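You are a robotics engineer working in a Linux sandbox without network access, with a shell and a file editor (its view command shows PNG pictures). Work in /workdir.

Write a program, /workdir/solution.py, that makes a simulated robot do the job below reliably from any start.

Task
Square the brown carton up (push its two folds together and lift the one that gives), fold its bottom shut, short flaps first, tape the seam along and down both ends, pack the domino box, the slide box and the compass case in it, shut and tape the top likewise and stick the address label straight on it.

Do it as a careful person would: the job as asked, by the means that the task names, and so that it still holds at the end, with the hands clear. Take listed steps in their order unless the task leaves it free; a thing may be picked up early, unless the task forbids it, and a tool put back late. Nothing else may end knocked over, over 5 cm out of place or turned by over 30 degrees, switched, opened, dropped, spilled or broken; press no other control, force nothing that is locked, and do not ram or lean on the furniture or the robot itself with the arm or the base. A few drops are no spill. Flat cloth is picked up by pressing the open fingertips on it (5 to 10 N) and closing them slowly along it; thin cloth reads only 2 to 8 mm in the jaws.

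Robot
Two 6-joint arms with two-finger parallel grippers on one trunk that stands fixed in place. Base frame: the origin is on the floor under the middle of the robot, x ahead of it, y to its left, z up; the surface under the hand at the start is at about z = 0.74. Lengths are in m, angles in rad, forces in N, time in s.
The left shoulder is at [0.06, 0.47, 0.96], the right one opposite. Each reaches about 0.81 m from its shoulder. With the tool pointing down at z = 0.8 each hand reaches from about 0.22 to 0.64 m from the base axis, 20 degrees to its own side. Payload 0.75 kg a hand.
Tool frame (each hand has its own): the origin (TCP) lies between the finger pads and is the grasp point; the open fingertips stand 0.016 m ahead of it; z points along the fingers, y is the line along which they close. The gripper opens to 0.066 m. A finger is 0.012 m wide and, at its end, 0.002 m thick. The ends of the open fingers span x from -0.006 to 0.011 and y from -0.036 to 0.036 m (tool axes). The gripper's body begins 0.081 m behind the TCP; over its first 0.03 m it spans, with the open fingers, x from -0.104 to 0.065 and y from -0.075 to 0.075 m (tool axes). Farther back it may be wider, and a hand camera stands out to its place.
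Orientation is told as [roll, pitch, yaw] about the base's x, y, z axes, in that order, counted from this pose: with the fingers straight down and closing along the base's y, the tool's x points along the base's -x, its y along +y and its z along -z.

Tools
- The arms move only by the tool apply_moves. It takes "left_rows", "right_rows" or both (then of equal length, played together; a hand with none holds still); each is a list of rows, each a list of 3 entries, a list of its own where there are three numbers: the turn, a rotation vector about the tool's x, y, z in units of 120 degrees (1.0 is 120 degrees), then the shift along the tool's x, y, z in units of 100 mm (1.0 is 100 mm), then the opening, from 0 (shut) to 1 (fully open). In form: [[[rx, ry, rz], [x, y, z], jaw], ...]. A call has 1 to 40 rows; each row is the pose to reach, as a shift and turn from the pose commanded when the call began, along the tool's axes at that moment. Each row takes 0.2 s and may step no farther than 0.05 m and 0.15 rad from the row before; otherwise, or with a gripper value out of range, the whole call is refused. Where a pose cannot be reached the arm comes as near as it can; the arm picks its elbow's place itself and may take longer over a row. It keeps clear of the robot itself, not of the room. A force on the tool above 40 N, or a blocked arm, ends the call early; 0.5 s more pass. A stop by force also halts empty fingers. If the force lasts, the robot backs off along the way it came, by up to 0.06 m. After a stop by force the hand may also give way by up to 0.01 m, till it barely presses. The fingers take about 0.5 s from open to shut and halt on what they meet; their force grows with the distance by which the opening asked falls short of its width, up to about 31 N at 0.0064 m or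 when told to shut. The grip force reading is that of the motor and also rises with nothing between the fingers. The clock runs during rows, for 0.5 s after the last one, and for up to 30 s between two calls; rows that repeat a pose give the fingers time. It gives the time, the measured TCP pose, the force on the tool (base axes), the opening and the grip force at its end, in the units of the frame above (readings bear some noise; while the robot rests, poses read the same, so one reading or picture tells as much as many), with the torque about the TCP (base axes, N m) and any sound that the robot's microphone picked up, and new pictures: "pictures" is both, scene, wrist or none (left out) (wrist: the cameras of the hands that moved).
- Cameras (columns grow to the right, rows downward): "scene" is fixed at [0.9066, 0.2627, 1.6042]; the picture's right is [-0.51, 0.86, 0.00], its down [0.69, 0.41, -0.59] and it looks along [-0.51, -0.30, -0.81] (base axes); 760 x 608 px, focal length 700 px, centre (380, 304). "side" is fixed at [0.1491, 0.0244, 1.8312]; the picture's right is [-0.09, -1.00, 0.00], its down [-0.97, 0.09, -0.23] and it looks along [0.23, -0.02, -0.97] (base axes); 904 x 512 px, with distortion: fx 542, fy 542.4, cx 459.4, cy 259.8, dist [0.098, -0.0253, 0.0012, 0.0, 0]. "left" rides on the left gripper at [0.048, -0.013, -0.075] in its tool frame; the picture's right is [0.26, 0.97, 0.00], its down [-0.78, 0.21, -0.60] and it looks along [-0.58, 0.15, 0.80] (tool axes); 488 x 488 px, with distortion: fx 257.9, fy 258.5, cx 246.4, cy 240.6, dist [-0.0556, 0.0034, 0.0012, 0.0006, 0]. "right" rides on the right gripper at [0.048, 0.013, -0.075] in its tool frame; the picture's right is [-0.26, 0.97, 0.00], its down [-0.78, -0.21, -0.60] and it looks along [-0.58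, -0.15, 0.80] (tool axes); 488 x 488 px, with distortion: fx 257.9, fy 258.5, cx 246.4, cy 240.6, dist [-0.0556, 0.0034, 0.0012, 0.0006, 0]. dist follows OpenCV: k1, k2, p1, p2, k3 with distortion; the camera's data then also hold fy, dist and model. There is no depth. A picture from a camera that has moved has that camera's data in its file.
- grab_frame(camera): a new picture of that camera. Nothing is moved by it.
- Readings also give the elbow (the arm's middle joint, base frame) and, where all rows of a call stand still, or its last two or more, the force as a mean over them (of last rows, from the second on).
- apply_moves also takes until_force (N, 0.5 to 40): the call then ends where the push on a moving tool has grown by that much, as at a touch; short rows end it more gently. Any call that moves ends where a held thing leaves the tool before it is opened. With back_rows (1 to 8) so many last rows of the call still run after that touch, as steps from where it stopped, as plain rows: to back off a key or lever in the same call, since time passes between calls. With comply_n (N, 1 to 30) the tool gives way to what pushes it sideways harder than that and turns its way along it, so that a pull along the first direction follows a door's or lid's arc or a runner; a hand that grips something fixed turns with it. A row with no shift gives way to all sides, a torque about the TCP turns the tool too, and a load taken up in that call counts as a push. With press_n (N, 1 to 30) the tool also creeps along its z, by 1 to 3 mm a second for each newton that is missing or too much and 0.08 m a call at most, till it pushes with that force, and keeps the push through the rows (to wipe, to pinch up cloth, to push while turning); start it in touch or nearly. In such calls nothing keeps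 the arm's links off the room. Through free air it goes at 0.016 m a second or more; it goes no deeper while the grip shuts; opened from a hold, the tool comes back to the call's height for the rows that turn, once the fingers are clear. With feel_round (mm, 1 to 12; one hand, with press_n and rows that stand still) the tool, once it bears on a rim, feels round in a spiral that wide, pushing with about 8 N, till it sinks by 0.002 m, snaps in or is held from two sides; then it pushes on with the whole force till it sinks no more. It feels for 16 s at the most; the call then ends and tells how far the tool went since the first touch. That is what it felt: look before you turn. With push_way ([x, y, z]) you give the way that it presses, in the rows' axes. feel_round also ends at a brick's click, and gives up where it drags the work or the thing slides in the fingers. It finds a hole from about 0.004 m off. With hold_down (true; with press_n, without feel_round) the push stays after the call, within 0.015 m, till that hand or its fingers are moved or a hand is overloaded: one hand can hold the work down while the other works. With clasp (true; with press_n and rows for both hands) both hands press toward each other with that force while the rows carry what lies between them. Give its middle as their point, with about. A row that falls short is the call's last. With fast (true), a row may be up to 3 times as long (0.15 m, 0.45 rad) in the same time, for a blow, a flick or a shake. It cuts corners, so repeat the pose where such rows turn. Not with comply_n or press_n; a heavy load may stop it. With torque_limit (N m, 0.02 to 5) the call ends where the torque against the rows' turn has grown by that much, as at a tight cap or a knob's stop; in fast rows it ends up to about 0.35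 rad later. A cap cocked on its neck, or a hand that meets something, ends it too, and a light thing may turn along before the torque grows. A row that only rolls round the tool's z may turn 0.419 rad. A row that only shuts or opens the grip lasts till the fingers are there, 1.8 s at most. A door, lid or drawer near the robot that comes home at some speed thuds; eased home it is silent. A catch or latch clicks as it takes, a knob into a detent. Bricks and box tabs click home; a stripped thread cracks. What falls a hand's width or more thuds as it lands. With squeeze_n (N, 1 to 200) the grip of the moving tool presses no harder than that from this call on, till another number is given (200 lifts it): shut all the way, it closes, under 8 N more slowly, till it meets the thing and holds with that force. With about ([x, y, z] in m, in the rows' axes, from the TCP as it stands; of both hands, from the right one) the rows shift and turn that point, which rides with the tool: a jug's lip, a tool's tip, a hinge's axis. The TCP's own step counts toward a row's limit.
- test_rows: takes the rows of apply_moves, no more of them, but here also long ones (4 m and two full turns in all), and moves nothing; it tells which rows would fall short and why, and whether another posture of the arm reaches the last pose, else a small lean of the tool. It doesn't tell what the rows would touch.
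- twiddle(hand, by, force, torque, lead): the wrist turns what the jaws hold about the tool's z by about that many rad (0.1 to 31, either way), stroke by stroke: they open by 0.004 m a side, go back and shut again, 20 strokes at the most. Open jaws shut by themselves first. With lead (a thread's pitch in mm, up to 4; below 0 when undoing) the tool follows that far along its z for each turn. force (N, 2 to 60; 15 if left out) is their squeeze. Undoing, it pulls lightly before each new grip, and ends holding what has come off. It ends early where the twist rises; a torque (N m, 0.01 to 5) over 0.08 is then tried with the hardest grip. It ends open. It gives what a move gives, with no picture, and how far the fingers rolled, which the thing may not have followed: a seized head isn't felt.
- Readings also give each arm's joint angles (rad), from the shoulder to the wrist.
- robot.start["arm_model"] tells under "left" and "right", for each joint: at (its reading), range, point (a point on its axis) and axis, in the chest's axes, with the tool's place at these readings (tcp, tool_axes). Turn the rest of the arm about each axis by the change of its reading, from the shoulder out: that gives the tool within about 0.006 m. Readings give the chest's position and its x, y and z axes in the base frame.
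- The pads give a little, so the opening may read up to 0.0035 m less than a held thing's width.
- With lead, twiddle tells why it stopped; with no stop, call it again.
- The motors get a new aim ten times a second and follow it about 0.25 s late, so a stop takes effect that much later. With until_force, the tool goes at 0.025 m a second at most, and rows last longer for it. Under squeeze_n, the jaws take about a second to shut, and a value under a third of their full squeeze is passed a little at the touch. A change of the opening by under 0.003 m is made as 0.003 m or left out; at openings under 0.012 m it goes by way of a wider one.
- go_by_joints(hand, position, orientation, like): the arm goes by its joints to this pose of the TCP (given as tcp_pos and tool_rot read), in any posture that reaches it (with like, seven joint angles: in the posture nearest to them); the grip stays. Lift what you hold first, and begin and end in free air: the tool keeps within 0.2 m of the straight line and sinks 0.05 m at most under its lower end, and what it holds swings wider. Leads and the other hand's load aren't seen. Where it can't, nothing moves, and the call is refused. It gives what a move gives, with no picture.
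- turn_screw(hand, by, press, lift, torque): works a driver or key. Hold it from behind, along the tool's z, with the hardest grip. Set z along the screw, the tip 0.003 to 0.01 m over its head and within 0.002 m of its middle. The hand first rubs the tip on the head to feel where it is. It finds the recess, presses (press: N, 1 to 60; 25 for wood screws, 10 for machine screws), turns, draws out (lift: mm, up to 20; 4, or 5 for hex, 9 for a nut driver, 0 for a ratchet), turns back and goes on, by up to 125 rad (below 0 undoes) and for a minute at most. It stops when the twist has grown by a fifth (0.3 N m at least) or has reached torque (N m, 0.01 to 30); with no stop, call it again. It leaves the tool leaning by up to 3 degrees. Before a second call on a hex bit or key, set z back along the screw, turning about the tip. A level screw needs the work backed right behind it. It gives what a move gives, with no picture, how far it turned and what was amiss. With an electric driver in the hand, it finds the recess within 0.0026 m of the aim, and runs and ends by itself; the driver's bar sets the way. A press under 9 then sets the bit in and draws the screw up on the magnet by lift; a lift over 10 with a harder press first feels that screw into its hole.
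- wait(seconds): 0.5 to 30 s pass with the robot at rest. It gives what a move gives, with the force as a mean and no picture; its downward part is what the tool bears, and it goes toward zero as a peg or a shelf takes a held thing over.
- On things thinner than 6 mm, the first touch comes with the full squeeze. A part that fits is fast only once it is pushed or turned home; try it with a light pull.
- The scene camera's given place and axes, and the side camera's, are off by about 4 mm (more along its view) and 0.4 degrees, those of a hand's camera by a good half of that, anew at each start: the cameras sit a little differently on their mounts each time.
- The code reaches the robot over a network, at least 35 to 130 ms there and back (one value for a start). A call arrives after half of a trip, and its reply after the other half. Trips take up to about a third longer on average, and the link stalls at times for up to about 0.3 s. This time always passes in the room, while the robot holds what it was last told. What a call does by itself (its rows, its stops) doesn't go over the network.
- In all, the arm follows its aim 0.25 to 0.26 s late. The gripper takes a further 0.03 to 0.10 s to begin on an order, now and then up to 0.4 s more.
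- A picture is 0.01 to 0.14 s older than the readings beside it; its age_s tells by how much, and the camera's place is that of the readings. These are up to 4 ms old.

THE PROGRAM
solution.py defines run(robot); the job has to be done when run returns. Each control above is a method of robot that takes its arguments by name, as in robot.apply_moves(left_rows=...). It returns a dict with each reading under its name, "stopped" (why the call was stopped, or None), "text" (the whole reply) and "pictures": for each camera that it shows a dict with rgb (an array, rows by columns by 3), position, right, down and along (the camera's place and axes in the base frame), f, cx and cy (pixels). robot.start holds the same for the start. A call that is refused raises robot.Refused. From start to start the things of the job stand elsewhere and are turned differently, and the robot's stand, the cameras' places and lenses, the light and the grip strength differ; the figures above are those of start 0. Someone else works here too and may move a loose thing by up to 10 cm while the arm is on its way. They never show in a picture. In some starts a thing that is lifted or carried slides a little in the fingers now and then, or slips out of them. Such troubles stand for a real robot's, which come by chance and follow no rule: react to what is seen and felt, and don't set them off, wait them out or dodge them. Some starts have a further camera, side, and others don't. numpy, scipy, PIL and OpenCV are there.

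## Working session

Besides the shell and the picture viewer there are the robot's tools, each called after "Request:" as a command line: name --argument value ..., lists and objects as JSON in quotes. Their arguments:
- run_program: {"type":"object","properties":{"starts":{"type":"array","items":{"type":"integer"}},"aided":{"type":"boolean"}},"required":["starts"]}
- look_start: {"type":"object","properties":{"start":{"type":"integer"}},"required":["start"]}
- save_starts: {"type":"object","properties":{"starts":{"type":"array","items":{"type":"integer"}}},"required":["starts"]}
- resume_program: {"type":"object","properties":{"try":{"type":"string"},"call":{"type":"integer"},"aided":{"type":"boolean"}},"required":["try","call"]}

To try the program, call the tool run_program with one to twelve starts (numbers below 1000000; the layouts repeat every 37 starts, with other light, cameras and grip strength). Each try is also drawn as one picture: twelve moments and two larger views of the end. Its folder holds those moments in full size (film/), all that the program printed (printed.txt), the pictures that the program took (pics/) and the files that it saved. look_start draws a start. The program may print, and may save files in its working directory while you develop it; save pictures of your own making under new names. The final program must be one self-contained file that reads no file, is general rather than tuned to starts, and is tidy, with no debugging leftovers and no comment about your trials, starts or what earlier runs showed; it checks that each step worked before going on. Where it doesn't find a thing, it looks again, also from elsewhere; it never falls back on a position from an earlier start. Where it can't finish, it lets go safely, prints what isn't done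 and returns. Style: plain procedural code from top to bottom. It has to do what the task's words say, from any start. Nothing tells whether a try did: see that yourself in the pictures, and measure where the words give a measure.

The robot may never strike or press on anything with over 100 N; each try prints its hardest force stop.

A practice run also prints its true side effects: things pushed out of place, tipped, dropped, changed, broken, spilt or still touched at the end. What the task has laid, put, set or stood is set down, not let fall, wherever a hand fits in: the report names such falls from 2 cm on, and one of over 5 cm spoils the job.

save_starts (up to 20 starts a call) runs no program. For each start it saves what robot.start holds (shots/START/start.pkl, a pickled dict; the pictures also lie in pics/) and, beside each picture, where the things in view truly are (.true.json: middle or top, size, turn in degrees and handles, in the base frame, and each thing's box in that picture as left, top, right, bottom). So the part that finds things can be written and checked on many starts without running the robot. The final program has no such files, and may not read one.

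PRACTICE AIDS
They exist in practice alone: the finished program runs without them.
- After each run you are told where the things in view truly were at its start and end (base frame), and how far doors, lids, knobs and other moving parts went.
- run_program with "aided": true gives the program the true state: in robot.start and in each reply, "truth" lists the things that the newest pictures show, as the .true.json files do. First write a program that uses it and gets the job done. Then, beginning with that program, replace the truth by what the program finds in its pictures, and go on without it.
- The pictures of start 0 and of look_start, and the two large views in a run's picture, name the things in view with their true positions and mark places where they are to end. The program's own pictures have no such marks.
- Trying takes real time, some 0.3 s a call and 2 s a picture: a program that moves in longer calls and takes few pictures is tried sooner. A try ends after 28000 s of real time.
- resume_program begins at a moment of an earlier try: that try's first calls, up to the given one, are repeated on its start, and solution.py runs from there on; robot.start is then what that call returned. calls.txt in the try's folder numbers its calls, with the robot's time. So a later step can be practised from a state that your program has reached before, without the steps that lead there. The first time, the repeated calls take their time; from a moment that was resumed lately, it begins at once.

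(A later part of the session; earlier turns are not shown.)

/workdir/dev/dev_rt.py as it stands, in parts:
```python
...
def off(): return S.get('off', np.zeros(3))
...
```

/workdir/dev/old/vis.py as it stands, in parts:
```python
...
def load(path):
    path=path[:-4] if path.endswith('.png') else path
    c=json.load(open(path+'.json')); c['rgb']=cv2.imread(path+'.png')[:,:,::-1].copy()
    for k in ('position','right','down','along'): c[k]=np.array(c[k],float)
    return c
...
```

Request:
run_program --starts '[3,17,22,5,12,1,7,16]' --aided true

```text
start 3: the program ran to its end; ended at 550 s after 395 calls; force stops 0; side effects: lot gun is still touched; picture: runs/079_start3/film.png
truly, at the start (base frame, m): domino box middle [0.39, 0.351, 0.758], turned 162.0 degrees; brown carton inside top [0.412, 0.09, 0.818], turned -120.0 degrees; slide box middle [0.323, 0.248, 0.758], turned 13.0 degrees; compass case middle [0.313, -0.446, 0.755], turned -3.0 degrees; address label middle [0.533, 0.309, 0.815], turned -112.0 degrees; brown carton back bottom flap middle [0.298, -0.016, 0.751], turned to 0.0 degrees (shut 90.0, open 0.0); brown carton right bottom flap middle [0.283, -0.049, 0.744], turned to -0.0 degrees (shut 90.0, open 0.0); brown carton back wall middle [0.372, -0.06, 0.751], turned to 178.0 degrees (shut 90.0, open 0.0); brown carton right wall middle [0.354, -0.091, 0.744], turned to 2.0 degrees (shut 90.0, open 0.0); brown carton left bottom flap middle [0.395, 0.141, 0.748], turned to 0.0 degrees (shut 90.0, open 0.0); label feeder middle [0.566, 0.295, 0.777], turned -112.0 degrees; brown carton front bottom flap middle [0.374, 0.113, 0.742], turned to 0.0 degrees (shut 90.0, open 0.0); brown carton back top flap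 middle [0.447, -0.104, 0.751], turned to 0.0 degrees (shut 90.0, open 0.0); brown carton right top flap middle [0.426, -0.132, 0.744], turned to -0.0 degrees (shut 90.0, open 0.0); brown carton left wall middle [0.466, 0.1, 0.748], turned to 2.0 degrees (shut 90.0, open 0.0); brown carton front top flap middle [0.523, 0.026, 0.742], turned to 0.0 degrees (shut 90.0, open 0.0)
truly, at the end (base frame, m): brown carton middle [0.279, -0.058, 0.864], turned -23.0 degrees; domino box middle [0.392, 0.346, 0.758], turned 163.0 degrees; brown carton inside top [0.309, 0.013, 0.906], turned -23.0 degrees; slide box middle [0.315, 0.256, 0.758], turned 12.0 degrees; compass case middle [0.294, -0.441, 0.755], turned 51.0 degrees; address label middle [0.533, 0.309, 0.815], turned -112.0 degrees; blue tape gun middle [0.499, -0.062, 1.014], turned -156.0 degrees; brown carton right bottom flap middle [0.379, -0.016, 0.91], turned to 88.0 degrees (shut 90.0, open 0.0); brown carton right wall middle [0.413, -0.032, 0.864], turned to 88.7 degrees (shut 90.0, open 0.0); brown carton back bottom flap middle [0.33, 0.054, 0.935], turned to 52.8 degrees (shut 90.0, open 0.0); brown carton front bottom flap middle [0.291, -0.03, 0.935], turned to 52.5 degrees (shut 90.0, open 0.0); brown carton back wall middle [0.342, 0.082, 0.864], turned to 91.3 degrees (shut 90.0, open 0.0); brown carton right top flap middle [0.413, -0.032, 0.782], turned to 0.0 degrees (shut 90.0, open 0.0); brown carton left bottom flap middle [0.243, 0.04, 0.91], turned to 88.0 degrees (shut 90.0, open 0.0); leaflet middle [0.715, -0.073, 0.873], turned -92.0 degrees; brown carton back top flap middle [0.342, 0.082, 0.778], turned to 0.0 degrees (shut 90.0, open 0.0)
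truly, parts that move: brown carton back bottom flap turns from 90 (shut) to 0 (open) degrees: 0 at the start, 0 to 90.3 on the way, 52.8 at the end; brown carton right bottom flap turns from 90 (shut) to 0 (open) degrees: -0 at the start, -0 to 115.7 on the way, 88 at the end; brown carton back wall turns from 90 (shut) to 0 (open) degrees: 178 at the start, 45 to 178 on the way, 91.3 at the end; brown carton right wall turns from 90 (shut) to 0 (open) degrees: 2 at the start, 2 to 135 on the way, 88.7 at the end; brown carton left bottom flap turns from 90 (shut) to 0 (open) degrees: 0 at the start, 0 to 109.3 on the way, 88 at the end; brown carton front bottom flap turns from 90 (shut) to 0 (open) degrees: 0 at the start, -0.8 to 90.3 on the way, 52.5 at the end; brown carton back top flap turns from 90 (shut) to 0 (open) degrees: 0 at the start, -0.5 to 1.1 on the way, 0 at the end; brown carton right top flap turns from 90 (shut) to 0 (open) degrees: -0 at the start, -0 to -0 on the way, 0 at the end
Trouble: an arm does not reach
Trouble: no clear way for the right arm
Trouble: no clear way for the right arm
Trouble: no clear way for the right arm
Trouble: no clear way for the right arm
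Trouble: no clear way for the right arm
FAIL Failed('too many mishaps')

start 17: the program ran to its end; ended at 1189 s after 844 calls; force stops 0; side effects: none; picture: runs/079_start17/film.png
truly, at the start (base frame, m): brown carton middle [0.362, 0.058, 0.742], turned -74.0 degrees; domino box middle [0.447, 0.347, 0.758], turned 58.0 degrees; brown carton inside top [0.321, 0.047, 0.818], turned -74.0 degrees; slide box middle [0.318, 0.249, 0.758], turned 171.0 degrees; compass case middle [0.489, -0.442, 0.755], turned 135.0 degrees; address label middle [0.597, 0.267, 0.815], turned -79.0 degrees; brown carton back bottom flap middle [0.32, -0.11, 0.751], turned to 0.0 degrees (shut 90.0, open 0.0); brown carton back wall middle [0.403, -0.086, 0.751], turned to 178.0 degrees (shut 90.0, open 0.0); brown carton back top flap middle [0.486, -0.063, 0.751], turned to 0.0 degrees (shut 90.0, open 0.0); brown carton front bottom flap middle [0.279, 0.034, 0.742], turned to 0.0 degrees (shut 90.0, open 0.0); brown carton left wall middle [0.352, 0.092, 0.748], turned to 2.0 degrees (shut 90.0, open 0.0); brown carton left top flap middle [0.432, 0.114, 0.748], turned to 0.0 degrees (shut 90.0, open 0.0); brown carton left bottom flap middle [0.273, 0.069, 0.748], turned to 0.0 degrees (shut 90.0, open 0.0); brown carton front top flap middle [0.445, 0.082, 0.742], turned to 0.0 degrees (shut 90.0, open 0.0); blue tape gun middle [0.447, -0.298, 0.769], turned 9.0 degrees; label feeder middle [0.632, 0.274, 0.777], turned -79.0 degrees
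truly, at the end (base frame, m): brown carton middle [0.386, 0.06, 0.79], turned -23.0 degrees; address label middle [0.376, 0.022, 0.84], turned -114.0 degrees; blue tape gun middle [0.447, -0.31, 0.769], turned -2.0 degrees
truly, parts that move: brown carton back bottom flap turns from 90 (shut) to 0 (open) degrees: 0 at the start, -1.5 to 90.3 on the way, 90 at the end; brown carton back wall turns from 90 (shut) to 0 (open) degrees: 178 at the start, 45 to 178 on the way, 91.5 at the end; brown carton back top flap turns from 90 (shut) to 0 (open) degrees: 0 at the start, -3.6 to 90.3 on the way, 90.2 at the end; brown carton front bottom flap turns from 90 (shut) to 0 (open) degrees: 0 at the start, -2.3 to 90.3 on the way, 90 at the end; brown carton left wall turns from 90 (shut) to 0 (open) degrees: 2 at the start, 2 to 135 on the way, 88.5 at the end; brown carton left top flap turns from 90 (shut) to 0 (open) degrees: 0 at the start, 0 to 104 on the way, 90 at the end; brown carton left bottom flap turns from 90 (shut) to 0 (open) degrees: 0 at the start, 0 to 103.7 on the way, 89.7 at the end; brown carton front top flap turns from 90 (shut) to 0 (open) degrees: 0 at the start, -1.5 to 90.3 on the way, 90.3 at the end
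Trouble: the compass case has slid in the hand

start 22: the program ran to its end; ended at 943 s after 675 calls; force stops 0; side effects: none; picture: runs/079_start22/film.png
truly, at the start (base frame, m): brown carton middle [0.45, 0.167, 0.742], turned -90.0 degrees; domino box middle [0.3, 0.352, 0.758], turned -110.0 degrees; brown carton inside top [0.408, 0.167, 0.818], turned -90.0 degrees; slide box middle [0.422, 0.347, 0.758], turned -145.0 degrees; compass case middle [0.365, -0.365, 0.755], turned 26.0 degrees; address label middle [0.526, 0.408, 0.815], turned -90.0 degrees; brown carton left bottom flap middle [0.368, 0.203, 0.748], turned to 0.0 degrees (shut 90.0, open 0.0); brown carton back bottom flap middle [0.364, 0.018, 0.751], turned to 0.0 degrees (shut 90.0, open 0.0); brown carton right bottom flap middle [0.368, -0.018, 0.744], turned to -0.0 degrees (shut 90.0, open 0.0); brown carton front bottom flap middle [0.364, 0.167, 0.742], turned to 0.0 degrees (shut 90.0, open 0.0); brown carton left wall middle [0.45, 0.203, 0.748], turned to 2.0 degrees (shut 90.0, open 0.0); label feeder middle [0.561, 0.407, 0.777], turned -90.0 degrees; brown carton back wall middle [0.45, 0.018, 0.751], turned to 178.0 degrees (shut 90.0, open 0.0); brown carton right wall middle [0.45, -0.018, 0.744], turned to 2.0 degrees (shut 90.0, open 0.0); brown carton left top flap middle [0.532, 0.203, 0.748], turned to 0.0 degrees (shut 90.0, open 0.0); blue tape gun middle [0.454, -0.204, 0.769], turned 10.0 degrees
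truly, at the end (base frame, m): brown carton middle [0.437, -0.013, 0.79], turned -92.0 degrees; domino box middle [0.36, -0.05, 0.765], turned 177.0 degrees; brown carton inside top [0.361, -0.011, 0.748], turned -92.0 degrees; slide box middle [0.422, 0.347, 0.758], turned -145.0 degrees; compass case middle [0.356, -0.377, 0.755], turned 54.0 degrees; address label middle [0.526, 0.408, 0.815], turned -90.0 degrees; brown carton right top flap middle [0.357, -0.124, 0.872], turned to -0.0 degrees (shut 90.0, open 0.0); brown carton left top flap middle [0.364, 0.099, 0.872], turned to 0.0 degrees (shut 90.0, open 0.0); label feeder middle [0.561, 0.407, 0.777], turned -90.0 degrees
truly, parts that move: brown carton left bottom flap turns from 90 (shut) to 0 (open) degrees: 0 at the start, 0 to 104.5 on the way, 89.8 at the end; brown carton back bottom flap turns from 90 (shut) to 0 (open) degrees: 0 at the start, -1.5 to 90.3 on the way, 90.1 at the end; brown carton right bottom flap turns from 90 (shut) to 0 (open) degrees: -0 at the start, -0 to 116.5 on the way, 89.8 at the end; brown carton front bottom flap turns from 90 (shut) to 0 (open) degrees: 0 at the start, -1.6 to 90.3 on the way, 90 at the end; brown carton left wall turns from 90 (shut) to 0 (open) degrees: 2 at the start, 2 to 135 on the way, 88.4 at the end; brown carton back wall turns from 90 (shut) to 0 (open) degrees: 178 at the start, 45 to 178 on the way, 91.6 at the end; brown carton right wall turns from 90 (shut) to 0 (open) degrees: 2 at the start, 2 to 135 on the way, 88.4 at the end; brown carton left top flap turns from 90 (shut) to 0 (open) degrees: 0 at the start, 0 to 0 on the way, 0 at the end
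Trouble: the domino box has slid in the hand
Trouble: the domino box is not in the carton
Trouble: the domino box is not to be seen
Trouble: the domino box is not to be seen
Trouble: the domino box is not to be seen
Trouble: the domino box is not to be seen
FAIL Failed('too many mishaps')

start 5: the program ran to its end; ended at 840 s after 603 calls; force stops 0; side effects: none; picture: runs/079_start5/film.png
truly, at the start (base frame, m): brown carton middle [0.375, 0.129, 0.742], turned -98.0 degrees; domino box middle [0.359, 0.411, 0.758], turned 30.0 degrees; brown carton inside top [0.334, 0.135, 0.818], turned -98.0 degrees; slide box middle [0.314, 0.298, 0.758], turned -168.0 degrees; compass case middle [0.379, -0.427, 0.755], turned -137.0 degrees; address label middle [0.605, 0.339, 0.815], turned -81.0 degrees; brown carton back bottom flap middle [0.269, -0.008, 0.751], turned to 0.0 degrees (shut 90.0, open 0.0); brown carton back wall middle [0.354, -0.02, 0.751], turned to 178.0 degrees (shut 90.0, open 0.0); brown carton right bottom flap middle [0.268, -0.043, 0.744], turned to -0.0 degrees (shut 90.0, open 0.0); brown carton right wall middle [0.35, -0.055, 0.744], turned to 2.0 degrees (shut 90.0, open 0.0); brown carton back top flap middle [0.44, -0.032, 0.751], turned to 0.0 degrees (shut 90.0, open 0.0); brown carton front bottom flap middle [0.29, 0.141, 0.742], turned to 0.0 degrees (shut 90.0, open 0.0); brown carton right top flap middle [0.431, -0.066, 0.744], turned to -0.0 degrees (shut 90.0, open 0.0); brown carton left bottom flap middle [0.299, 0.175, 0.748], turned to 0.0 degrees (shut 90.0, open 0.0); brown carton left wall middle [0.38, 0.164, 0.748], turned to 2.0 degrees (shut 90.0, open 0.0); brown carton front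 top flap middle [0.461, 0.117, 0.742], turned to 0.0 degrees (shut 90.0, open 0.0)
truly, at the end (base frame, m): brown carton middle [0.436, -0.02, 0.79], turned -93.0 degrees; domino box middle [0.362, -0.056, 0.765], turned -4.0 degrees; brown carton inside top [0.359, -0.016, 0.748], turned -93.0 degrees; slide box middle [0.314, 0.298, 0.758], turned -168.0 degrees; compass case middle [0.379, -0.427, 0.755], turned -137.0 degrees; address label middle [0.605, 0.339, 0.815], turned -81.0 degrees; brown carton right top flap middle [0.353, -0.13, 0.872], turned to -0.0 degrees (shut 90.0, open 0.0); brown carton left top flap middle [0.364, 0.093, 0.872], turned to -0.0 degrees (shut 90.0, open 0.0); blue tape gun middle [0.478, -0.284, 0.769], turned 1.0 degrees
truly, parts that move: brown carton back bottom flap turns from 90 (shut) to 0 (open) degrees: 0 at the start, -2.4 to 90.3 on the way, 90.1 at the end; brown carton back wall turns from 90 (shut) to 0 (open) degrees: 178 at the start, 45 to 178 on the way, 92.1 at the end; brown carton right bottom flap turns from 90 (shut) to 0 (open) degrees: -0 at the start, -0 to 116.5 on the way, 89.9 at the end; brown carton right wall turns from 90 (shut) to 0 (open) degrees: 2 at the start, 2 to 135 on the way, 87.9 at the end; brown carton back top flap turns from 90 (shut) to 0 (open) degrees: 0 at the start, -1.6 to 1.9 on the way, 0.3 at the end; brown carton front bottom flap turns from 90 (shut) to 0 (open) degrees: 0 at the start, -1.7 to 90.3 on the way, 90.2 at the end; brown carton right top flap turns from 90 (shut) to 0 (open) degrees: -0 at the start, -0 to -0 on the way, -0 at the end; brown carton left bottom flap turns from 90 (shut) to 0 (open) degrees: 0 at the start, 0 to 107.2 on the way, 89.9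 at the end
Trouble: the domino box has slid in the hand
Trouble: the domino box is not in the carton
Trouble: the domino box is not to be seen
Trouble: the domino box is not to be seen
Trouble: the domino box is not to be seen
Trouble: the domino box is not to be seen
FAIL Failed('too many mishaps')

start 12: the program ran to its end; ended at 1359 s after 977 calls; force stops 0; side effects: none; picture: runs/079_start12/film.png
truly, at the start (base frame, m): brown carton middle [0.45, 0.117, 0.742], turned -90.0 degrees; domino box middle [0.429, 0.336, 0.758], turned 72.0 degrees; brown carton inside top [0.408, 0.117, 0.818], turned -90.0 degrees; slide box middle [0.317, 0.297, 0.758], turned 9.0 degrees; compass case middle [0.518, -0.4, 0.755], turned 123.0 degrees; address label middle [0.526, 0.358, 0.815], turned -90.0 degrees; brown carton left bottom flap middle [0.368, 0.153, 0.748], turned to 0.0 degrees (shut 90.0, open 0.0); brown carton left wall middle [0.45, 0.153, 0.748], turned to 2.0 degrees (shut 90.0, open 0.0); label feeder middle [0.561, 0.357, 0.777], turned -90.0 degrees; brown carton front bottom flap middle [0.364, 0.117, 0.742], turned to 0.0 degrees (shut 90.0, open 0.0); brown carton left top flap middle [0.532, 0.153, 0.748], turned to 0.0 degrees (shut 90.0, open 0.0); brown carton front top flap middle [0.536, 0.117, 0.742], turned to 0.0 degrees (shut 90.0, open 0.0); brown carton back bottom flap middle [0.364, -0.032, 0.751], turned to 0.0 degrees (shut 90.0, open 0.0); brown carton right bottom flap middle [0.368, -0.068, 0.744], turned to -0.0 degrees (shut 90.0, open 0.0); brown carton back wall middle [0.45, -0.032, 0.751], turned to 178.0 degrees (shut 90.0, open 0.0); brown carton right wall middle [0.45, -0.068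, 0.744], turned to 2.0 degrees (shut 90.0, open 0.0)
truly, at the end (base frame, m): brown carton middle [0.392, 0.057, 0.79], turned -24.0 degrees; address label middle [0.379, 0.018, 0.84], turned -110.0 degrees; label feeder middle [0.561, 0.357, 0.777], turned -90.0 degrees; blue tape gun middle [0.458, -0.261, 0.769], turned -1.0 degrees
truly, parts that move: brown carton left bottom flap turns from 90 (shut) to 0 (open) degrees: 0 at the start, 0 to 102.5 on the way, 89.7 at the end; brown carton left wall turns from 90 (shut) to 0 (open) degrees: 2 at the start, 2 to 135 on the way, 88.5 at the end; brown carton front bottom flap turns from 90 (shut) to 0 (open) degrees: 0 at the start, -1.8 to 90.3 on the way, 90 at the end; brown carton left top flap turns from 90 (shut) to 0 (open) degrees: 0 at the start, 0 to 105.7 on the way, 90 at the end; brown carton front top flap turns from 90 (shut) to 0 (open) degrees: 0 at the start, -1.5 to 90.3 on the way, 90.3 at the end; brown carton back bottom flap turns from 90 (shut) to 0 (open) degrees: 0 at the start, -1 to 90.3 on the way, 90 at the end; brown carton right bottom flap turns from 90 (shut) to 0 (open) degrees: -0 at the start, -0 to 116 on the way, 89.7 at the end; brown carton back wall turns from 90 (shut) to 0 (open) degrees: 178 at the start, 45 to 178 on the way, 91.5 at the end
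Trouble: the domino box has slid in the hand
Trouble: the domino box has slid in the hand
Trouble: stopped in row 5 (left hand): the held thing left the tool; the commanded pose is now the measured one

start 1: the program ran to its end; ended at 1520 s after 1208 calls; force stops 0; side effects: none; picture: runs/079_start1/film.png
truly, at the start (base frame, m): brown carton middle [0.5, 0.218, 0.742], turned -90.0 degrees; domino box middle [0.484, 0.44, 0.758], turned -108.0 degrees; brown carton inside top [0.458, 0.218, 0.818], turned -90.0 degrees; slide box middle [0.382, 0.386, 0.758], turned -97.0 degrees; compass case middle [0.515, -0.285, 0.755], turned 5.0 degrees; address label middle [0.575, 0.458, 0.815], turned -90.0 degrees; brown carton back bottom flap middle [0.414, 0.068, 0.751], turned to 0.0 degrees (shut 90.0, open 0.0); brown carton back wall middle [0.5, 0.068, 0.751], turned to 178.0 degrees (shut 90.0, open 0.0); brown carton left bottom flap middle [0.417, 0.253, 0.748], turned to 0.0 degrees (shut 90.0, open 0.0); brown carton front bottom flap middle [0.414, 0.218, 0.742], turned to 0.0 degrees (shut 90.0, open 0.0); brown carton left wall middle [0.5, 0.253, 0.748], turned to 2.0 degrees (shut 90.0, open 0.0); blue tape gun middle [0.504, -0.153, 0.769], turned 10.0 degrees; brown carton back top flap middle [0.586, 0.068, 0.751], turned to 0.0 degrees (shut 90.0, open 0.0); brown carton left top flap middle [0.582, 0.253, 0.748], turned to 0.0 degrees (shut 90.0, open 0.0); label feeder middle [0.611, 0.458, 0.777], turned -90.0 degrees; brown carton front top flap middle [0.586, 0.218, 0.742], turned to 0.0 degrees (shut 90.0, open 0.0)
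truly, at the end (base frame, m): brown carton middle [0.327, -0.083, 0.866], turned -21.0 degrees; domino box middle [0.442, 0.492, 0.758], turned -51.0 degrees; brown carton inside top [0.354, -0.007, 0.9], turned -21.0 degrees; slide box middle [0.382, 0.386, 0.758], turned -97.0 degrees; compass case middle [0.513, -0.349, 0.755], turned -26.0 degrees; address label middle [0.575, 0.458, 0.815], turned -90.0 degrees; brown carton left bottom flap middle [0.288, 0.017, 0.897], turned to 89.9 degrees (shut 90.0, open 0.0); brown carton back bottom flap middle [0.374, 0.027, 0.902], turned to 90.2 degrees (shut 90.0, open 0.0); brown carton front bottom flap middle [0.339, -0.042, 0.91], turned to 90.2 degrees (shut 90.0, open 0.0); brown carton right bottom flap middle [0.426, -0.034, 0.908], turned to 89.9 degrees (shut 90.0, open 0.0); brown carton left wall middle [0.254, 0.027, 0.851], turned to 87.4 degrees (shut 90.0, open 0.0); brown carton right wall middle [0.462, -0.054, 0.867], turned to 87.4 degrees (shut 90.0, open 0.0); brown carton back wall middle [0.389, 0.056, 0.851], turned to 92.6 degrees (shut 90.0, open 0.0); brown carton front top flap middle [0.329, -0.094, 0.781], turned to 0.7 degrees (shut 90.0, open 0.0); blue tape gun middle [0.502, -0.239, 0.769], turned 17.0 degrees; brown carton right top flap middle [0.464, -0.065, 0.785], turned to 0.4 degrees (shut 90.0, open 0.0)
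truly, parts that move: brown carton back bottom flap turns from 90 (shut) to 0 (open) degrees: 0 at the start, -16.4 to 90.3 on the way, 90.2 at the end; brown carton back wall turns from 90 (shut) to 0 (open) degrees: 178 at the start, 45 to 178 on the way, 92.6 at the end; brown carton left bottom flap turns from 90 (shut) to 0 (open) degrees: 0 at the start, 0 to 104.2 on the way, 89.9 at the end; brown carton front bottom flap turns from 90 (shut) to 0 (open) degrees: 0 at the start, -2.5 to 90.3 on the way, 90.2 at the end; brown carton left wall turns from 90 (shut) to 0 (open) degrees: 2 at the start, 2 to 135 on the way, 87.4 at the end; brown carton back top flap turns from 90 (shut) to 0 (open) degrees: 0 at the start, -83.8 to 1.8 on the way, -50.4 at the end; brown carton left top flap turns from 90 (shut) to 0 (open) degrees: 0 at the start, -4.8 to 0.8 on the way, -1.5 at the end; brown carton front top flap turns from 90 (shut) to 0 (open) degrees: 0 at the start, -6.5 to 10 on the way, 0.7 at the end
Trouble: the tape does not run along the whole seam
Trouble: the tape does not run along the whole seam
Trouble: the tape does not run along the whole seam
Trouble: the carton is not as it should be
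Trouble: the carton is not as it should be
Trouble: the tape does not run along the whole seam
FAIL Failed('too many mishaps')

start 7: the program ran to its end; ended at 1412 s after 1116 calls; force stops 0; side effects: none; picture: runs/079_start7/film.png
truly, at the start (base frame, m): brown carton middle [0.45, 0.067, 0.742], turned -90.0 degrees; domino box middle [0.465, 0.415, 0.758], turned -172.0 degrees; brown carton inside top [0.408, 0.067, 0.818], turned -90.0 degrees; slide box middle [0.336, 0.245, 0.758], turned 113.0 degrees; compass case middle [0.44, -0.412, 0.755], turned 0.0 degrees; address label middle [0.526, 0.308, 0.815], turned -90.0 degrees; brown carton back bottom flap middle [0.364, -0.082, 0.751], turned to 0.0 degrees (shut 90.0, open 0.0); brown carton back wall middle [0.45, -0.082, 0.751], turned to 178.0 degrees (shut 90.0, open 0.0); brown carton front bottom flap middle [0.364, 0.067, 0.742], turned to 0.0 degrees (shut 90.0, open 0.0); label feeder middle [0.561, 0.307, 0.777], turned -90.0 degrees; brown carton left bottom flap middle [0.368, 0.103, 0.748], turned to 0.0 degrees (shut 90.0, open 0.0); brown carton left wall middle [0.45, 0.103, 0.748], turned to 2.0 degrees (shut 90.0, open 0.0); brown carton back top flap middle [0.536, -0.082, 0.751], turned to 0.0 degrees (shut 90.0, open 0.0); brown carton front top flap middle [0.536, 0.067, 0.742], turned to 0.0 degrees (shut 90.0, open 0.0); brown carton left top flap middle [0.532, 0.103, 0.748], turned to 0.0 degrees (shut 90.0, open 0.0); blue tape gun middle [0.454, -0.304, 0.769], turned 10.0 degrees
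truly, at the end (base frame, m): brown carton middle [0.33, -0.087, 0.864], turned -22.0 degrees; domino box middle [0.465, 0.415, 0.758], turned -172.0 degrees; brown carton inside top [0.358, -0.015, 0.906], turned -22.0 degrees; slide box middle [0.336, 0.245, 0.758], turned 113.0 degrees; compass case middle [0.437, -0.406, 0.755], turned 30.0 degrees; address label middle [0.526, 0.308, 0.815], turned -90.0 degrees; brown carton left bottom flap middle [0.292, 0.01, 0.908], turned to 90.0 degrees (shut 90.0, open 0.0); brown carton front bottom flap middle [0.344, -0.051, 0.912], turned to 90.2 degrees (shut 90.0, open 0.0); brown carton back bottom flap middle [0.377, 0.019, 0.912], turned to 90.3 degrees (shut 90.0, open 0.0); brown carton right bottom flap middle [0.429, -0.042, 0.908], turned to 90.0 degrees (shut 90.0, open 0.0); brown carton left wall middle [0.257, 0.025, 0.864], turned to 88.1 degrees (shut 90.0, open 0.0); brown carton back wall middle [0.391, 0.054, 0.864], turned to 91.9 degrees (shut 90.0, open 0.0); brown carton right wall middle [0.465, -0.057, 0.864], turned to 88.1 degrees (shut 90.0, open 0.0); blue tape gun middle [0.457, -0.317, 0.769], turned -1.0 degrees; brown carton front top flap middle [0.33, -0.086, 0.778], turned to 0.4 degrees (shut 90.0, open 0.0); brown carton left top flap middle [0.257, 0.025, 0.782], turned to 0.0 degrees (shut 90.0, open 0.0)
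truly, parts that move: brown carton back bottom flap turns from 90 (shut) to 0 (open) degrees: 0 at the start, -1.5 to 90.3 on the way, 90.3 at the end; brown carton back wall turns from 90 (shut) to 0 (open) degrees: 178 at the start, 45 to 178 on the way, 91.9 at the end; brown carton front bottom flap turns from 90 (shut) to 0 (open) degrees: 0 at the start, -0.8 to 90.3 on the way, 90.2 at the end; brown carton left bottom flap turns from 90 (shut) to 0 (open) degrees: 0 at the start, 0 to 102.7 on the way, 90 at the end; brown carton left wall turns from 90 (shut) to 0 (open) degrees: 2 at the start, 2 to 135 on the way, 88.1 at the end; brown carton back top flap turns from 90 (shut) to 0 (open) degrees: 0 at the start, -2 to 1.4 on the way, -0.3 at the end; brown carton front top flap turns from 90 (shut) to 0 (open) degrees: 0 at the start, -2.8 to 2.6 on the way, 0.4 at the end; brown carton left top flap turns from 90 (shut) to 0 (open) degrees: 0 at the start, 0 to 0 on the way, 0 at the end
Trouble: the tape does not run along the whole seam
Trouble: the tape does not run along the whole seam
Trouble: the tape does not run along the whole seam
Trouble: the tape does not run along the whole seam
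Trouble: the tape does not run along the whole seam
Trouble: the tape does not run along the whole seam
FAIL Failed('too many mishaps')

start 16: the program ran to its end; ended at 1088 s after 730 calls; force stops 0; side effects: none; picture: runs/079_start16/film.png
truly, at the start (base frame, m): brown carton middle [0.4, 0.018, 0.742], turned -90.0 degrees; domino box middle [0.364, 0.308, 0.758], turned 155.0 degrees; brown carton inside top [0.358, 0.018, 0.818], turned -90.0 degrees; slide box middle [0.248, 0.19, 0.758], turned 130.0 degrees; compass case middle [0.474, -0.494, 0.755], turned -97.0 degrees; address label middle [0.475, 0.258, 0.815], turned -90.0 degrees; label feeder middle [0.511, 0.258, 0.777], turned -90.0 degrees; brown carton left wall middle [0.4, 0.053, 0.748], turned to 2.0 degrees (shut 90.0, open 0.0); brown carton left bottom flap middle [0.318, 0.053, 0.748], turned to 0.0 degrees (shut 90.0, open 0.0); brown carton left top flap middle [0.482, 0.053, 0.748], turned to 0.0 degrees (shut 90.0, open 0.0); brown carton back bottom flap middle [0.314, -0.132, 0.751], turned to 0.0 degrees (shut 90.0, open 0.0); brown carton front bottom flap middle [0.314, 0.018, 0.742], turned to 0.0 degrees (shut 90.0, open 0.0); brown carton front top flap middle [0.486, 0.018, 0.742], turned to 0.0 degrees (shut 90.0, open 0.0); brown carton back wall middle [0.4, -0.132, 0.751], turned to 178.0 degrees (shut 90.0, open 0.0); brown carton back top flap middle [0.486, -0.132, 0.751], turned to 0.0 degrees (shut 90.0, open 0.0); blue tape gun middle [0.404, -0.353, 0.769], turned 10.0 degrees
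truly, at the end (base frame, m): brown carton middle [0.385, 0.054, 0.79], turned -24.0 degrees; address label middle [0.369, 0.018, 0.84], turned -114.0 degrees; blue tape gun middle [0.406, -0.36, 0.769], turned 0.0 degrees; label feeder middle [0.511, 0.258, 0.777], turned -90.0 degrees
truly, parts that move: brown carton left wall turns from 90 (shut) to 0 (open) degrees: 2 at the start, 2 to 135 on the way, 88.4 at the end; brown carton left bottom flap turns from 90 (shut) to 0 (open) degrees: 0 at the start, 0 to 106.1 on the way, 89.7 at the end; brown carton left top flap turns from 90 (shut) to 0 (open) degrees: 0 at the start, 0 to 107.1 on the way, 90 at the end; brown carton back bottom flap turns from 90 (shut) to 0 (open) degrees: 0 at the start, -1.5 to 90.3 on the way, 90 at the end; brown carton front bottom flap turns from 90 (shut) to 0 (open) degrees: 0 at the start, -2.1 to 90.3 on the way, 90 at the end; brown carton front top flap turns from 90 (shut) to 0 (open) degrees: 0 at the start, -1.1 to 90.3 on the way, 90.3 at the end; brown carton back wall turns from 90 (shut) to 0 (open) degrees: 178 at the start, 45 to 178 on the way, 91.6 at the end; brown carton back top flap turns from 90 (shut) to 0 (open) degrees: 0 at the start, -2.9 to 90.3 on the way, 90.2 at the end
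```

```bash
cd /workdir/runs; for d in 079_*; do echo "## $d"; grep -E "^TROUBLE|BOX|  IN |SOUNDS" $d/log.txt | sed 's/  */ /g' | cut -c1-170; done
```

```text
## 079_start1
 BOX compass case [ 1.1 2.9 -17.2 11.8] 7/21 4/33 78/105 [ 12. -1. -17.]
 BOX domino box [ 1.5 -0.1 -3.4 -0.5] 15/18 2/59 94/172 [ 0. 2. -5.]
 BOX compass case [ 1.5 1. -4.5 1.3] 30/37 8/11 118/127 [ 1. 2. -4.]
 SOUNDS ['heard: ripheard: rip', 'heard: ripheard: ripheard: rip, rip, rip, rip', 'heard: rip'] False
TROUBLE 0 the tape does not run along the whole seam @ tape_seam:2101 #538
 SOUNDS ['heard: ripheard: rip', 'heard: ripheard: ripheard: rip, rip, rip, rip', ''] False
TROUBLE 1 the tape does not run along the whole seam @ tape_seam:2101 #699
 SOUNDS ['heard: ripheard: rip', 'heard: ripheard: ripheard: rip, rip, rip, rip', 'heard: rip'] False
TROUBLE 2 the tape does not run along the whole seam @ tape_seam:2101 #858
 SOUNDS ['heard: ripheard: rip', 'heard: ripheard: rip, rip, rip, rip', ''] False
TROUBLE 3 the carton is not as it should be @ tape_seam:2099 find_carton:1226 #1020
TROUBLE 4 the carton is not as it should be @ take_stock:2287 find_carton:1226 #1042
 SOUNDS ['heard: rip', 'heard: ripheard: ripheard: rip, ripheard: snap', ''] False
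TROUBLE 5 the tape does not run along the whole seam @ tape_seam:2101 #1202
## 079_start12
 BOX domino box [ 4.8 -0. -7. -0.6] 3/5 0/0 73/151 [ 2. 2. -3.]
 SOUNDS ['heard: ripheard: rip', 'heard: ripheard: ripheard: ripheard: rip, rip, rip, rip', 'heard: ripheard: rip'] True
 BOX domino box [-3.9 -2. -7.4 2.7] 37/38 0/0 52/87 [ 2. 1. -9.]
TROUBLE 0 the domino box has slid in the hand @ pack:2152 pack_box:2134 #421
 BOX domino box [-2.3 0.7 -5.4 0.3] 34/38 0/0 52/91 [ 2. -0. -15.]
 BOX domino box [ 4.2 1.2 -5.4 0.2] 41/46 1/4 78/148 [ 0. -2. -2.]
 BOX domino box [ -5. -1. -10. 1.5] 24/31 0/0 34/94 [ 3. -1. -11.]
TROUBLE 1 the domino box has slid in the hand @ pack:2152 pack_box:2134 #505
 BOX domino box [ 0.4 0.4 0.4 -0. ] 23/31 0/0 36/91 [ 4. -1. -12.]
TROUBLE 2 stopped in row 5 (left hand): the held thing left the tool; the commanded pose is now the @ pack:2152 pack_box:2130 take_box:1381 #562
 IN domino box [np.float64(0.0), np.float64(0.0), np.float64(0.0)]
 BOX domino box [ 0.4 2.3 -6.6 -6.7] 25/30 0/0 30/86 [ 3. -2. -4.]
 IN domino box [np.float64(0.17), np.float64(0.01), np.float64(0.0)]
 BOX slide box [ 0.6 1.1 -2.7 -0.3] 6/6 0/0 53/93 [ 0. -1. -3.]
 IN slide box [np.float64(0.02), np.float64(0.1), np.float64(0.0)]
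 BOX compass case [ 2.1 0.6 -2.9 0.3] 3/7 26/46 89/108 [ 4. -1. -3.]
 IN compass case [np.float64(0.14), np.float64(0.09), np.float64(0.15)]
 SOUNDS ['heard: ripheard: rip', 'heard: ripheard: ripheard: ripheard: rip, rip, rip, rip', 'heard: ripheard: rip'] True
## 079_start16
 BOX slide box [ 2.1 0.1 -1.8 0.7] 14/21 34/34 97/125 [ 2. 2. -3.]
 SOUNDS ['heard: rip', 'heard: ripheard: ripheard: rip, rip, rip, rip, rip', 'heard: ripheard: rip'] True
 BOX domino box [-5.9 -0.7 -2.6 -1.2] 1/14 36/43 50/80 [-1. 3. -4.]
 IN domino box [np.float64(0.19), np.float64(0.0), np.float64(0.0)]
 BOX slide box [-1. -1. 1. 1.8] 1/7 18/35 38/85 [ 2. 4. -2.]
 IN slide box [np.float64(0.19), np.float64(0.19), np.float64(0.0)]
 BOX compass case [-0. -1. -2.8 1.3] 0/0 9/38 60/113 [ 7. 3. -3.]
 IN compass case [np.float64(0.1), np.float64(0.1), np.float64(0.14)]
 SOUNDS ['heard: ripheard: rip', 'heard: ripheard: ripheard: ripheard: rip, rip, rip, rip', 'heard: ripheard: rip'] True
## 079_start17
 SOUNDS ['heard: ripheard: rip', 'heard: ripheard: ripheard: rip, rip, rip, rip', 'heard: rip'] True
 BOX domino box [ 0.8 -0.2 -4.8 -0.4] 4/14 39/47 51/88 [ 2. 1. -3.]
 IN domino box [np.float64(0.19), np.float64(0.0), np.float64(0.0)]
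 BOX slide box [ 0.5 -0.6 -3.6 -1.2] 0/10 16/20 38/94 [ 3. 2. -3.]
 IN slide box [np.float64(0.17), np.float64(0.19), np.float64(0.0)]
 BOX compass case [ 0.9 1. -8.2 0.4] 0/1 1/17 70/116 [ 4. -1. -5.]
TROUBLE 0 the compass case has slid in the hand @ pack:2152 pack_box:2134 #510
 BOX compass case [-0.2 0.2 0.5 -0.1] 0/1 1/17 67/117 [ 4. -2. -4.]
 BOX compass case [ 0.2 0.9 -6.6 0.3] 0/1 0/16 69/114 [ 3. -1. -4.]
 IN compass case [np.float64(0.1), np.float64(0.1), np.float64(0.16)]
 SOUNDS ['heard: rip', 'heard: ripheard: ripheard: rip, rip, rip, rip', 'heard: ripheard: rip'] True
## 079_start22
 BOX compass case [ 2.8 2.6 -8.1 5.8] 5/21 18/26 59/120 [ 4. -2. -8.]
 SOUNDS ['heard: rip', 'heard: ripheard: ripheard: rip, rip, rip, rip, rip', 'heard: ripheard: rip'] True
 BOX domino box [-6.7 -2.6 -8.9 -0.2] 1/7 0/0 46/87 [ -0. 1. -12.]
TROUBLE 0 the domino box has slid in the hand @ pack:2152 pack_box:2134 #407
 BOX domino box [ 0.4 -0. -0.2 -0. ] 2/8 0/0 51/88 [ -0. 0. -12.]
 BOX domino box [-4.8 0.2 -5.6 -1.8] 1/7 0/0 38/83 [ 1. -2. -7.]
 IN domino box [np.float64(0.01), np.float64(0.03), np.float64(0.0)]
TROUBLE 1 the domino box is not in the carton @ pack:2152 pack_box:2143 #493
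 IN domino box [np.float64(0.01), np.float64(0.03), np.float64(0.0)]
TROUBLE 2 the domino box is not to be seen @ take_stock:2294 find_thing:1089 #537
 IN domino box [np.float64(0.01), np.float64(0.03), np.float64(0.0)]
TROUBLE 3 the domino box is not to be seen @ take_stock:2294 find_thing:1089 #581
 IN domino box [np.float64(0.01), np.float64(0.03), np.float64(0.0)]
TROUBLE 4 the domino box is not to be seen @ take_stock:2294 find_thing:1089 #625
 IN domino box [np.float64(0.01), np.float64(0.05), np.float64(0.0)]
TROUBLE 5 the domino box is not to be seen @ take_stock:2294 find_thing:1089 #669
## 079_start3
 BOX compass case [ 3.7 4.8 -12.1 7.3] 14/26 0/30 91/137 [ 7. -7. -13.]
 BOX slide box [ 0.8 -0.6 0.4 0.5] 7/14 39/46 123/130 [-1. -1. -2.]
 BOX domino box [ 2.8 -2.3 -16. 2.4] 19/32 2/16 61/150 [ 3. -0. -17.]
 BOX compass case [ 5. 1.1 -12.5 8.5] 3/29 11/26 79/123 [ 7. 1. -14.]
TROUBLE 0 an arm does not reach @ tape_seam:2097 lay_tape:2051 roll_to:2008 #354
TROUBLE 1 no clear way for the right arm @ let_go:2276 put_gun:1995 travel:901 #361
TROUBLE 2 no clear way for the right arm @ let_go:2276 put_gun:1995 travel:901 #368
TROUBLE 3 no clear way for the right arm @ let_go:2276 put_gun:1995 travel:901 #375
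TROUBLE 4 no clear way for the right arm @ let_go:2276 put_gun:1995 travel:901 #382
TROUBLE 5 no clear way for the right arm @ let_go:2276 put_gun:1995 travel:901 #389
## 079_start5
 SOUNDS ['heard: ripheard: rip', 'heard: ripheard: ripheard: rip, rip, rip, ripheard: rip', 'heard: ripheard: rip'] True
 BOX domino box [-0.3 -0.3 -8.2 -1.2] 8/12 0/0 43/86 [ 1. 3. -7.]
TROUBLE 0 the domino box has slid in the hand @ pack:2152 pack_box:2134 #377
 BOX domino box [ 0.3 0.2 -0.5 -0.1] 7/11 0/0 47/91 [ 1. 3. -6.]
 BOX domino box [-0.4 -0.3 -7.3 -1. ] 4/11 0/0 46/79 [ 1. 3. -6.]
 IN domino box [np.float64(0.03), np.float64(0.02), np.float64(0.0)]
TROUBLE 1 the domino box is not in the carton @ pack:2152 pack_box:2143 #445
 IN domino box [np.float64(0.02), np.float64(0.02), np.float64(0.0)]
TROUBLE 2 the domino box is not to be seen @ take_stock:2294 find_thing:1089 #483
 IN domino box [np.float64(0.03), np.float64(0.02), np.float64(0.0)]
TROUBLE 3 the domino box is not to be seen @ take_stock:2294 find_thing:1089 #521
 IN domino box [np.float64(0.02), np.float64(0.01), np.float64(0.0)]
TROUBLE 4 the domino box is not to be seen @ take_stock:2294 find_thing:1089 #559
 IN domino box [np.float64(0.02), np.float64(0.01), np.float64(0.0)]
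TROUBLE 5 the domino box is not to be seen @ take_stock:2294 find_thing:1089 #597
## 079_start7
 BOX compass case [ 4.9 1.7 -4. -4.7] 8/12 21/37 57/130 [ 2. -1. -5.]
 SOUNDS ['heard: ripheard: rip', 'heard: ripheard: rip, rip, rip, ripheard: rip', ''] False
TROUBLE 0 the tape does not run along the whole seam @ tape_seam:2101 #427
 SOUNDS ['heard: ripheard: rip', 'heard: ripheard: rip, rip, rip, rip, rip', ''] False
TROUBLE 1 the tape does not run along the whole seam @ tape_seam:2101 #564
 SOUNDS ['heard: rip', 'heard: ripheard: ripheard: rip, rip, rip, rip', ''] False
TROUBLE 2 the tape does not run along the whole seam @ tape_seam:2101 #703
 SOUNDS ['heard: rip', 'heard: ripheard: ripheard: rip, ripheard: rip, rip, rip, rip, rip', ''] False
TROUBLE 3 the tape does not run along the whole seam @ tape_seam:2101 #840
 SOUNDS ['heard: rip', 'heard: ripheard: rip, rip, rip, ripheard: rip', ''] False
TROUBLE 4 the tape does not run along the whole seam @ tape_seam:2101 #975
 SOUNDS ['heard: rip', 'heard: ripheard: rip, rip, rip, rip', ''] False
TROUBLE 5 the tape does not run along the whole seam @ tape_seam:2101 #1110
```

```bash
cd /workdir/dev; cat off.py | head -60; cat > /tmp/in1.py <<'E'
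exec(open('/workdir/dev/off.py').read())
import glob
ims=[]
for r in ('079_start22','079_start5','079_start17','079_start12'):
    f=sorted(glob.glob('/workdir/runs/%s/keep_*_in.pkl'%r))
    f=f[0] if r[-2:] in('22','t5') else f[-1]
    d=pickle.load(open(f,'rb')); v=d['views'][0]; rgb=v['rgb'].astype(np.float32)
    ims.append(np.clip(rgb,0,255).astype(np.uint8)); print(r,d['S']['gain'])
cv2.imwrite('/workdir/tmp/a.png',cv2.resize(np.hstack(ims),None,fx=0.75,fy=0.75,interpolation=cv2.INTER_AREA)[...,::-1])
E
python3 /tmp/in1.py
```

```text
"""offline loader of the solution parts"""
import glob, os, pickle, json, sys
os.chdir('/workdir/dev')
for _f in sorted(glob.glob('/workdir/dev/p[0-9]*.py')) + ['/workdir/dev/dev_rt.py']:
    exec(compile(open(_f).read(), _f, 'exec'))
def log(*a, **k):
    if VERBOSE: print(*a, **k)
VERBOSE = True
def keep(*a): pass
def mark(*a): pass
def things(s):
    T = {}
    for c in ['scene', 'side', 'left', 'right']:
        f = f'/workdir/shots/{s}/pics/000_{c}.true.json'
        if os.path.exists(f):
            for t in json.load(open(f))['things']: T[t['name']] = t
    return T
def start_views(s):
    st = pickle.load(open(f'/workdir/shots/{s}/start.pkl', 'rb')); LINK['last'] = st
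    S['cal'] = {n: np.zeros(18 if n in HANDS else 6) for n in st['pictures']}
    S['gain'] = {}
    return {n: view(n, p) for n, p in st['pictures'].items()}
def starts(): return sorted(int(x) for x in os.listdir('/workdir/shots'))
def grid(ims, cols, out='/workdir/tmp/a.png', w=None):
    if w: ims = [cv2.resize(i, (w, int(i.shape[0] * w / i.shape[1])), interpolation=cv2.INTER_AREA if w < i.shape[1] else cv2.INTER_CUBIC) for i in ims]
    ims = [np.clip(i,0,255) for i in ims]
    ims = [i if i.ndim == 3 else np.dstack([i] * 3) for i in ims]
    W = max(i.shape[1] for i in ims); rows = []
    for k in range(0, len(ims), cols):
        r = ims[k:k + cols]; H = max(i.shape[0] for i in r)
        r = [cv2.copyMakeBorder(i.astype(np.uint8), 0, H - i.shape[0], 0, W - i.shape[1], 0) for i in r] + [np.zeros((H, W, 3), np.uint8)] * (cols - len(r))
        rows.append(np.hstack(r))
    cv2.imwrite(out, np.vstack(rows)[:, :, ::-1])
def draw(v, poses, outline=None, window=3):
    im = np.clip(v['rgb'],0,255).astype(np.uint8)
    body, local, outward, along, colour = (outline or carton_outline)(poses, v, window)
    P = np.einsum('nij,nj->ni', poses[body, :3, :3], local) + poses[body, :3, 3]
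    O, A = (np.einsum('nij,nj->ni', poses[body, :3, :3], a) for a in (outward, along))
    if len(P):
        px, n, found, shown = find_edges(v, P, O, A, colour, window); uv = project(v, P)
        good = found & (np.linalg.norm(px - uv, axis=1) < 1.5)
        for p, g in zip(uv, good): cv2.circle(im, tuple(np.round(p * 8).astype(int).tolist()), 10, (0, 255, 0) if g else (255, 0, 255), -1, cv2.LINE_AA, 3)
    return im
def kept(run, n):
    f = glob.glob('/workdir/runs/%s/keep_%03d_*.pkl' % (run.replace(':', '_start'), n))[0]; K = pickle.load(open(f, 'rb'))
    S.clear(); S.update(K['S']); LINK['truth'] = K['truth'] or {}
    for v in K['views']: v['rgb'] = v['rgb'].astype(np.float32)
    return K
def crop(v, im, pts, pad=15):
    p = project(v, pts); H, W = im.shape[:2]
    c = np.clip(p, 0, [W, H]); lo, hi = c.min(0) - pad, c.max(0) + pad; m = (lo + hi) / 2; r = max(hi - lo) / 2
    x0, y0, x1, y1 = int(max(0, m[0] - r)), int(max(0, m[1] - r)), int(min(W, m[0] + r)), int(min(H, m[1] + r))
    return im[y0:y1, x0:x1]
079_start22 {'side': array([0.8854, 0.8476, 0.8056], dtype=float32), 'scene': array([0.6329, 0.607 , 0.5763], dtype=float32), 'left': array([0.8401, 0.8028, 0.7577], dtype=float32), 'right': array([0.825 , 0.7915, 0.7634], dtype=float32)}
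079_start5 {'side': array([1.0558, 1.0176, 1.0072], dtype=float32), 'scene': array([0.8503, 0.8609, 0.8294], dtype=float32), 'left': array([1.2084, 1.1961, 1.1733], dtype=float32), 'right': array([0.9238, 0.9287, 0.9508], dtype=float32)}
079_start17 {'side': array([0.8574, 0.8964, 0.923 ], dtype=float32), 'scene': array([0.9264, 0.9144, 0.9124], dtype=float32), 'left': array([0.7409, 0.7172, 0.6942], dtype=float32), 'right': array([0.874 , 0.8304, 0.7941], dtype=float32)}
079_start12 {'side': array([1.0621, 1.0575, 1.05  ], dtype=float32), 'scene': array([0.8261, 0.8322, 0.7974], dtype=float32), 'left': array([0.7474, 0.7557, 0.739 ], dtype=float32), 'right': array([1.0612, 1.0356, 1.0085], dtype=float32)}
```

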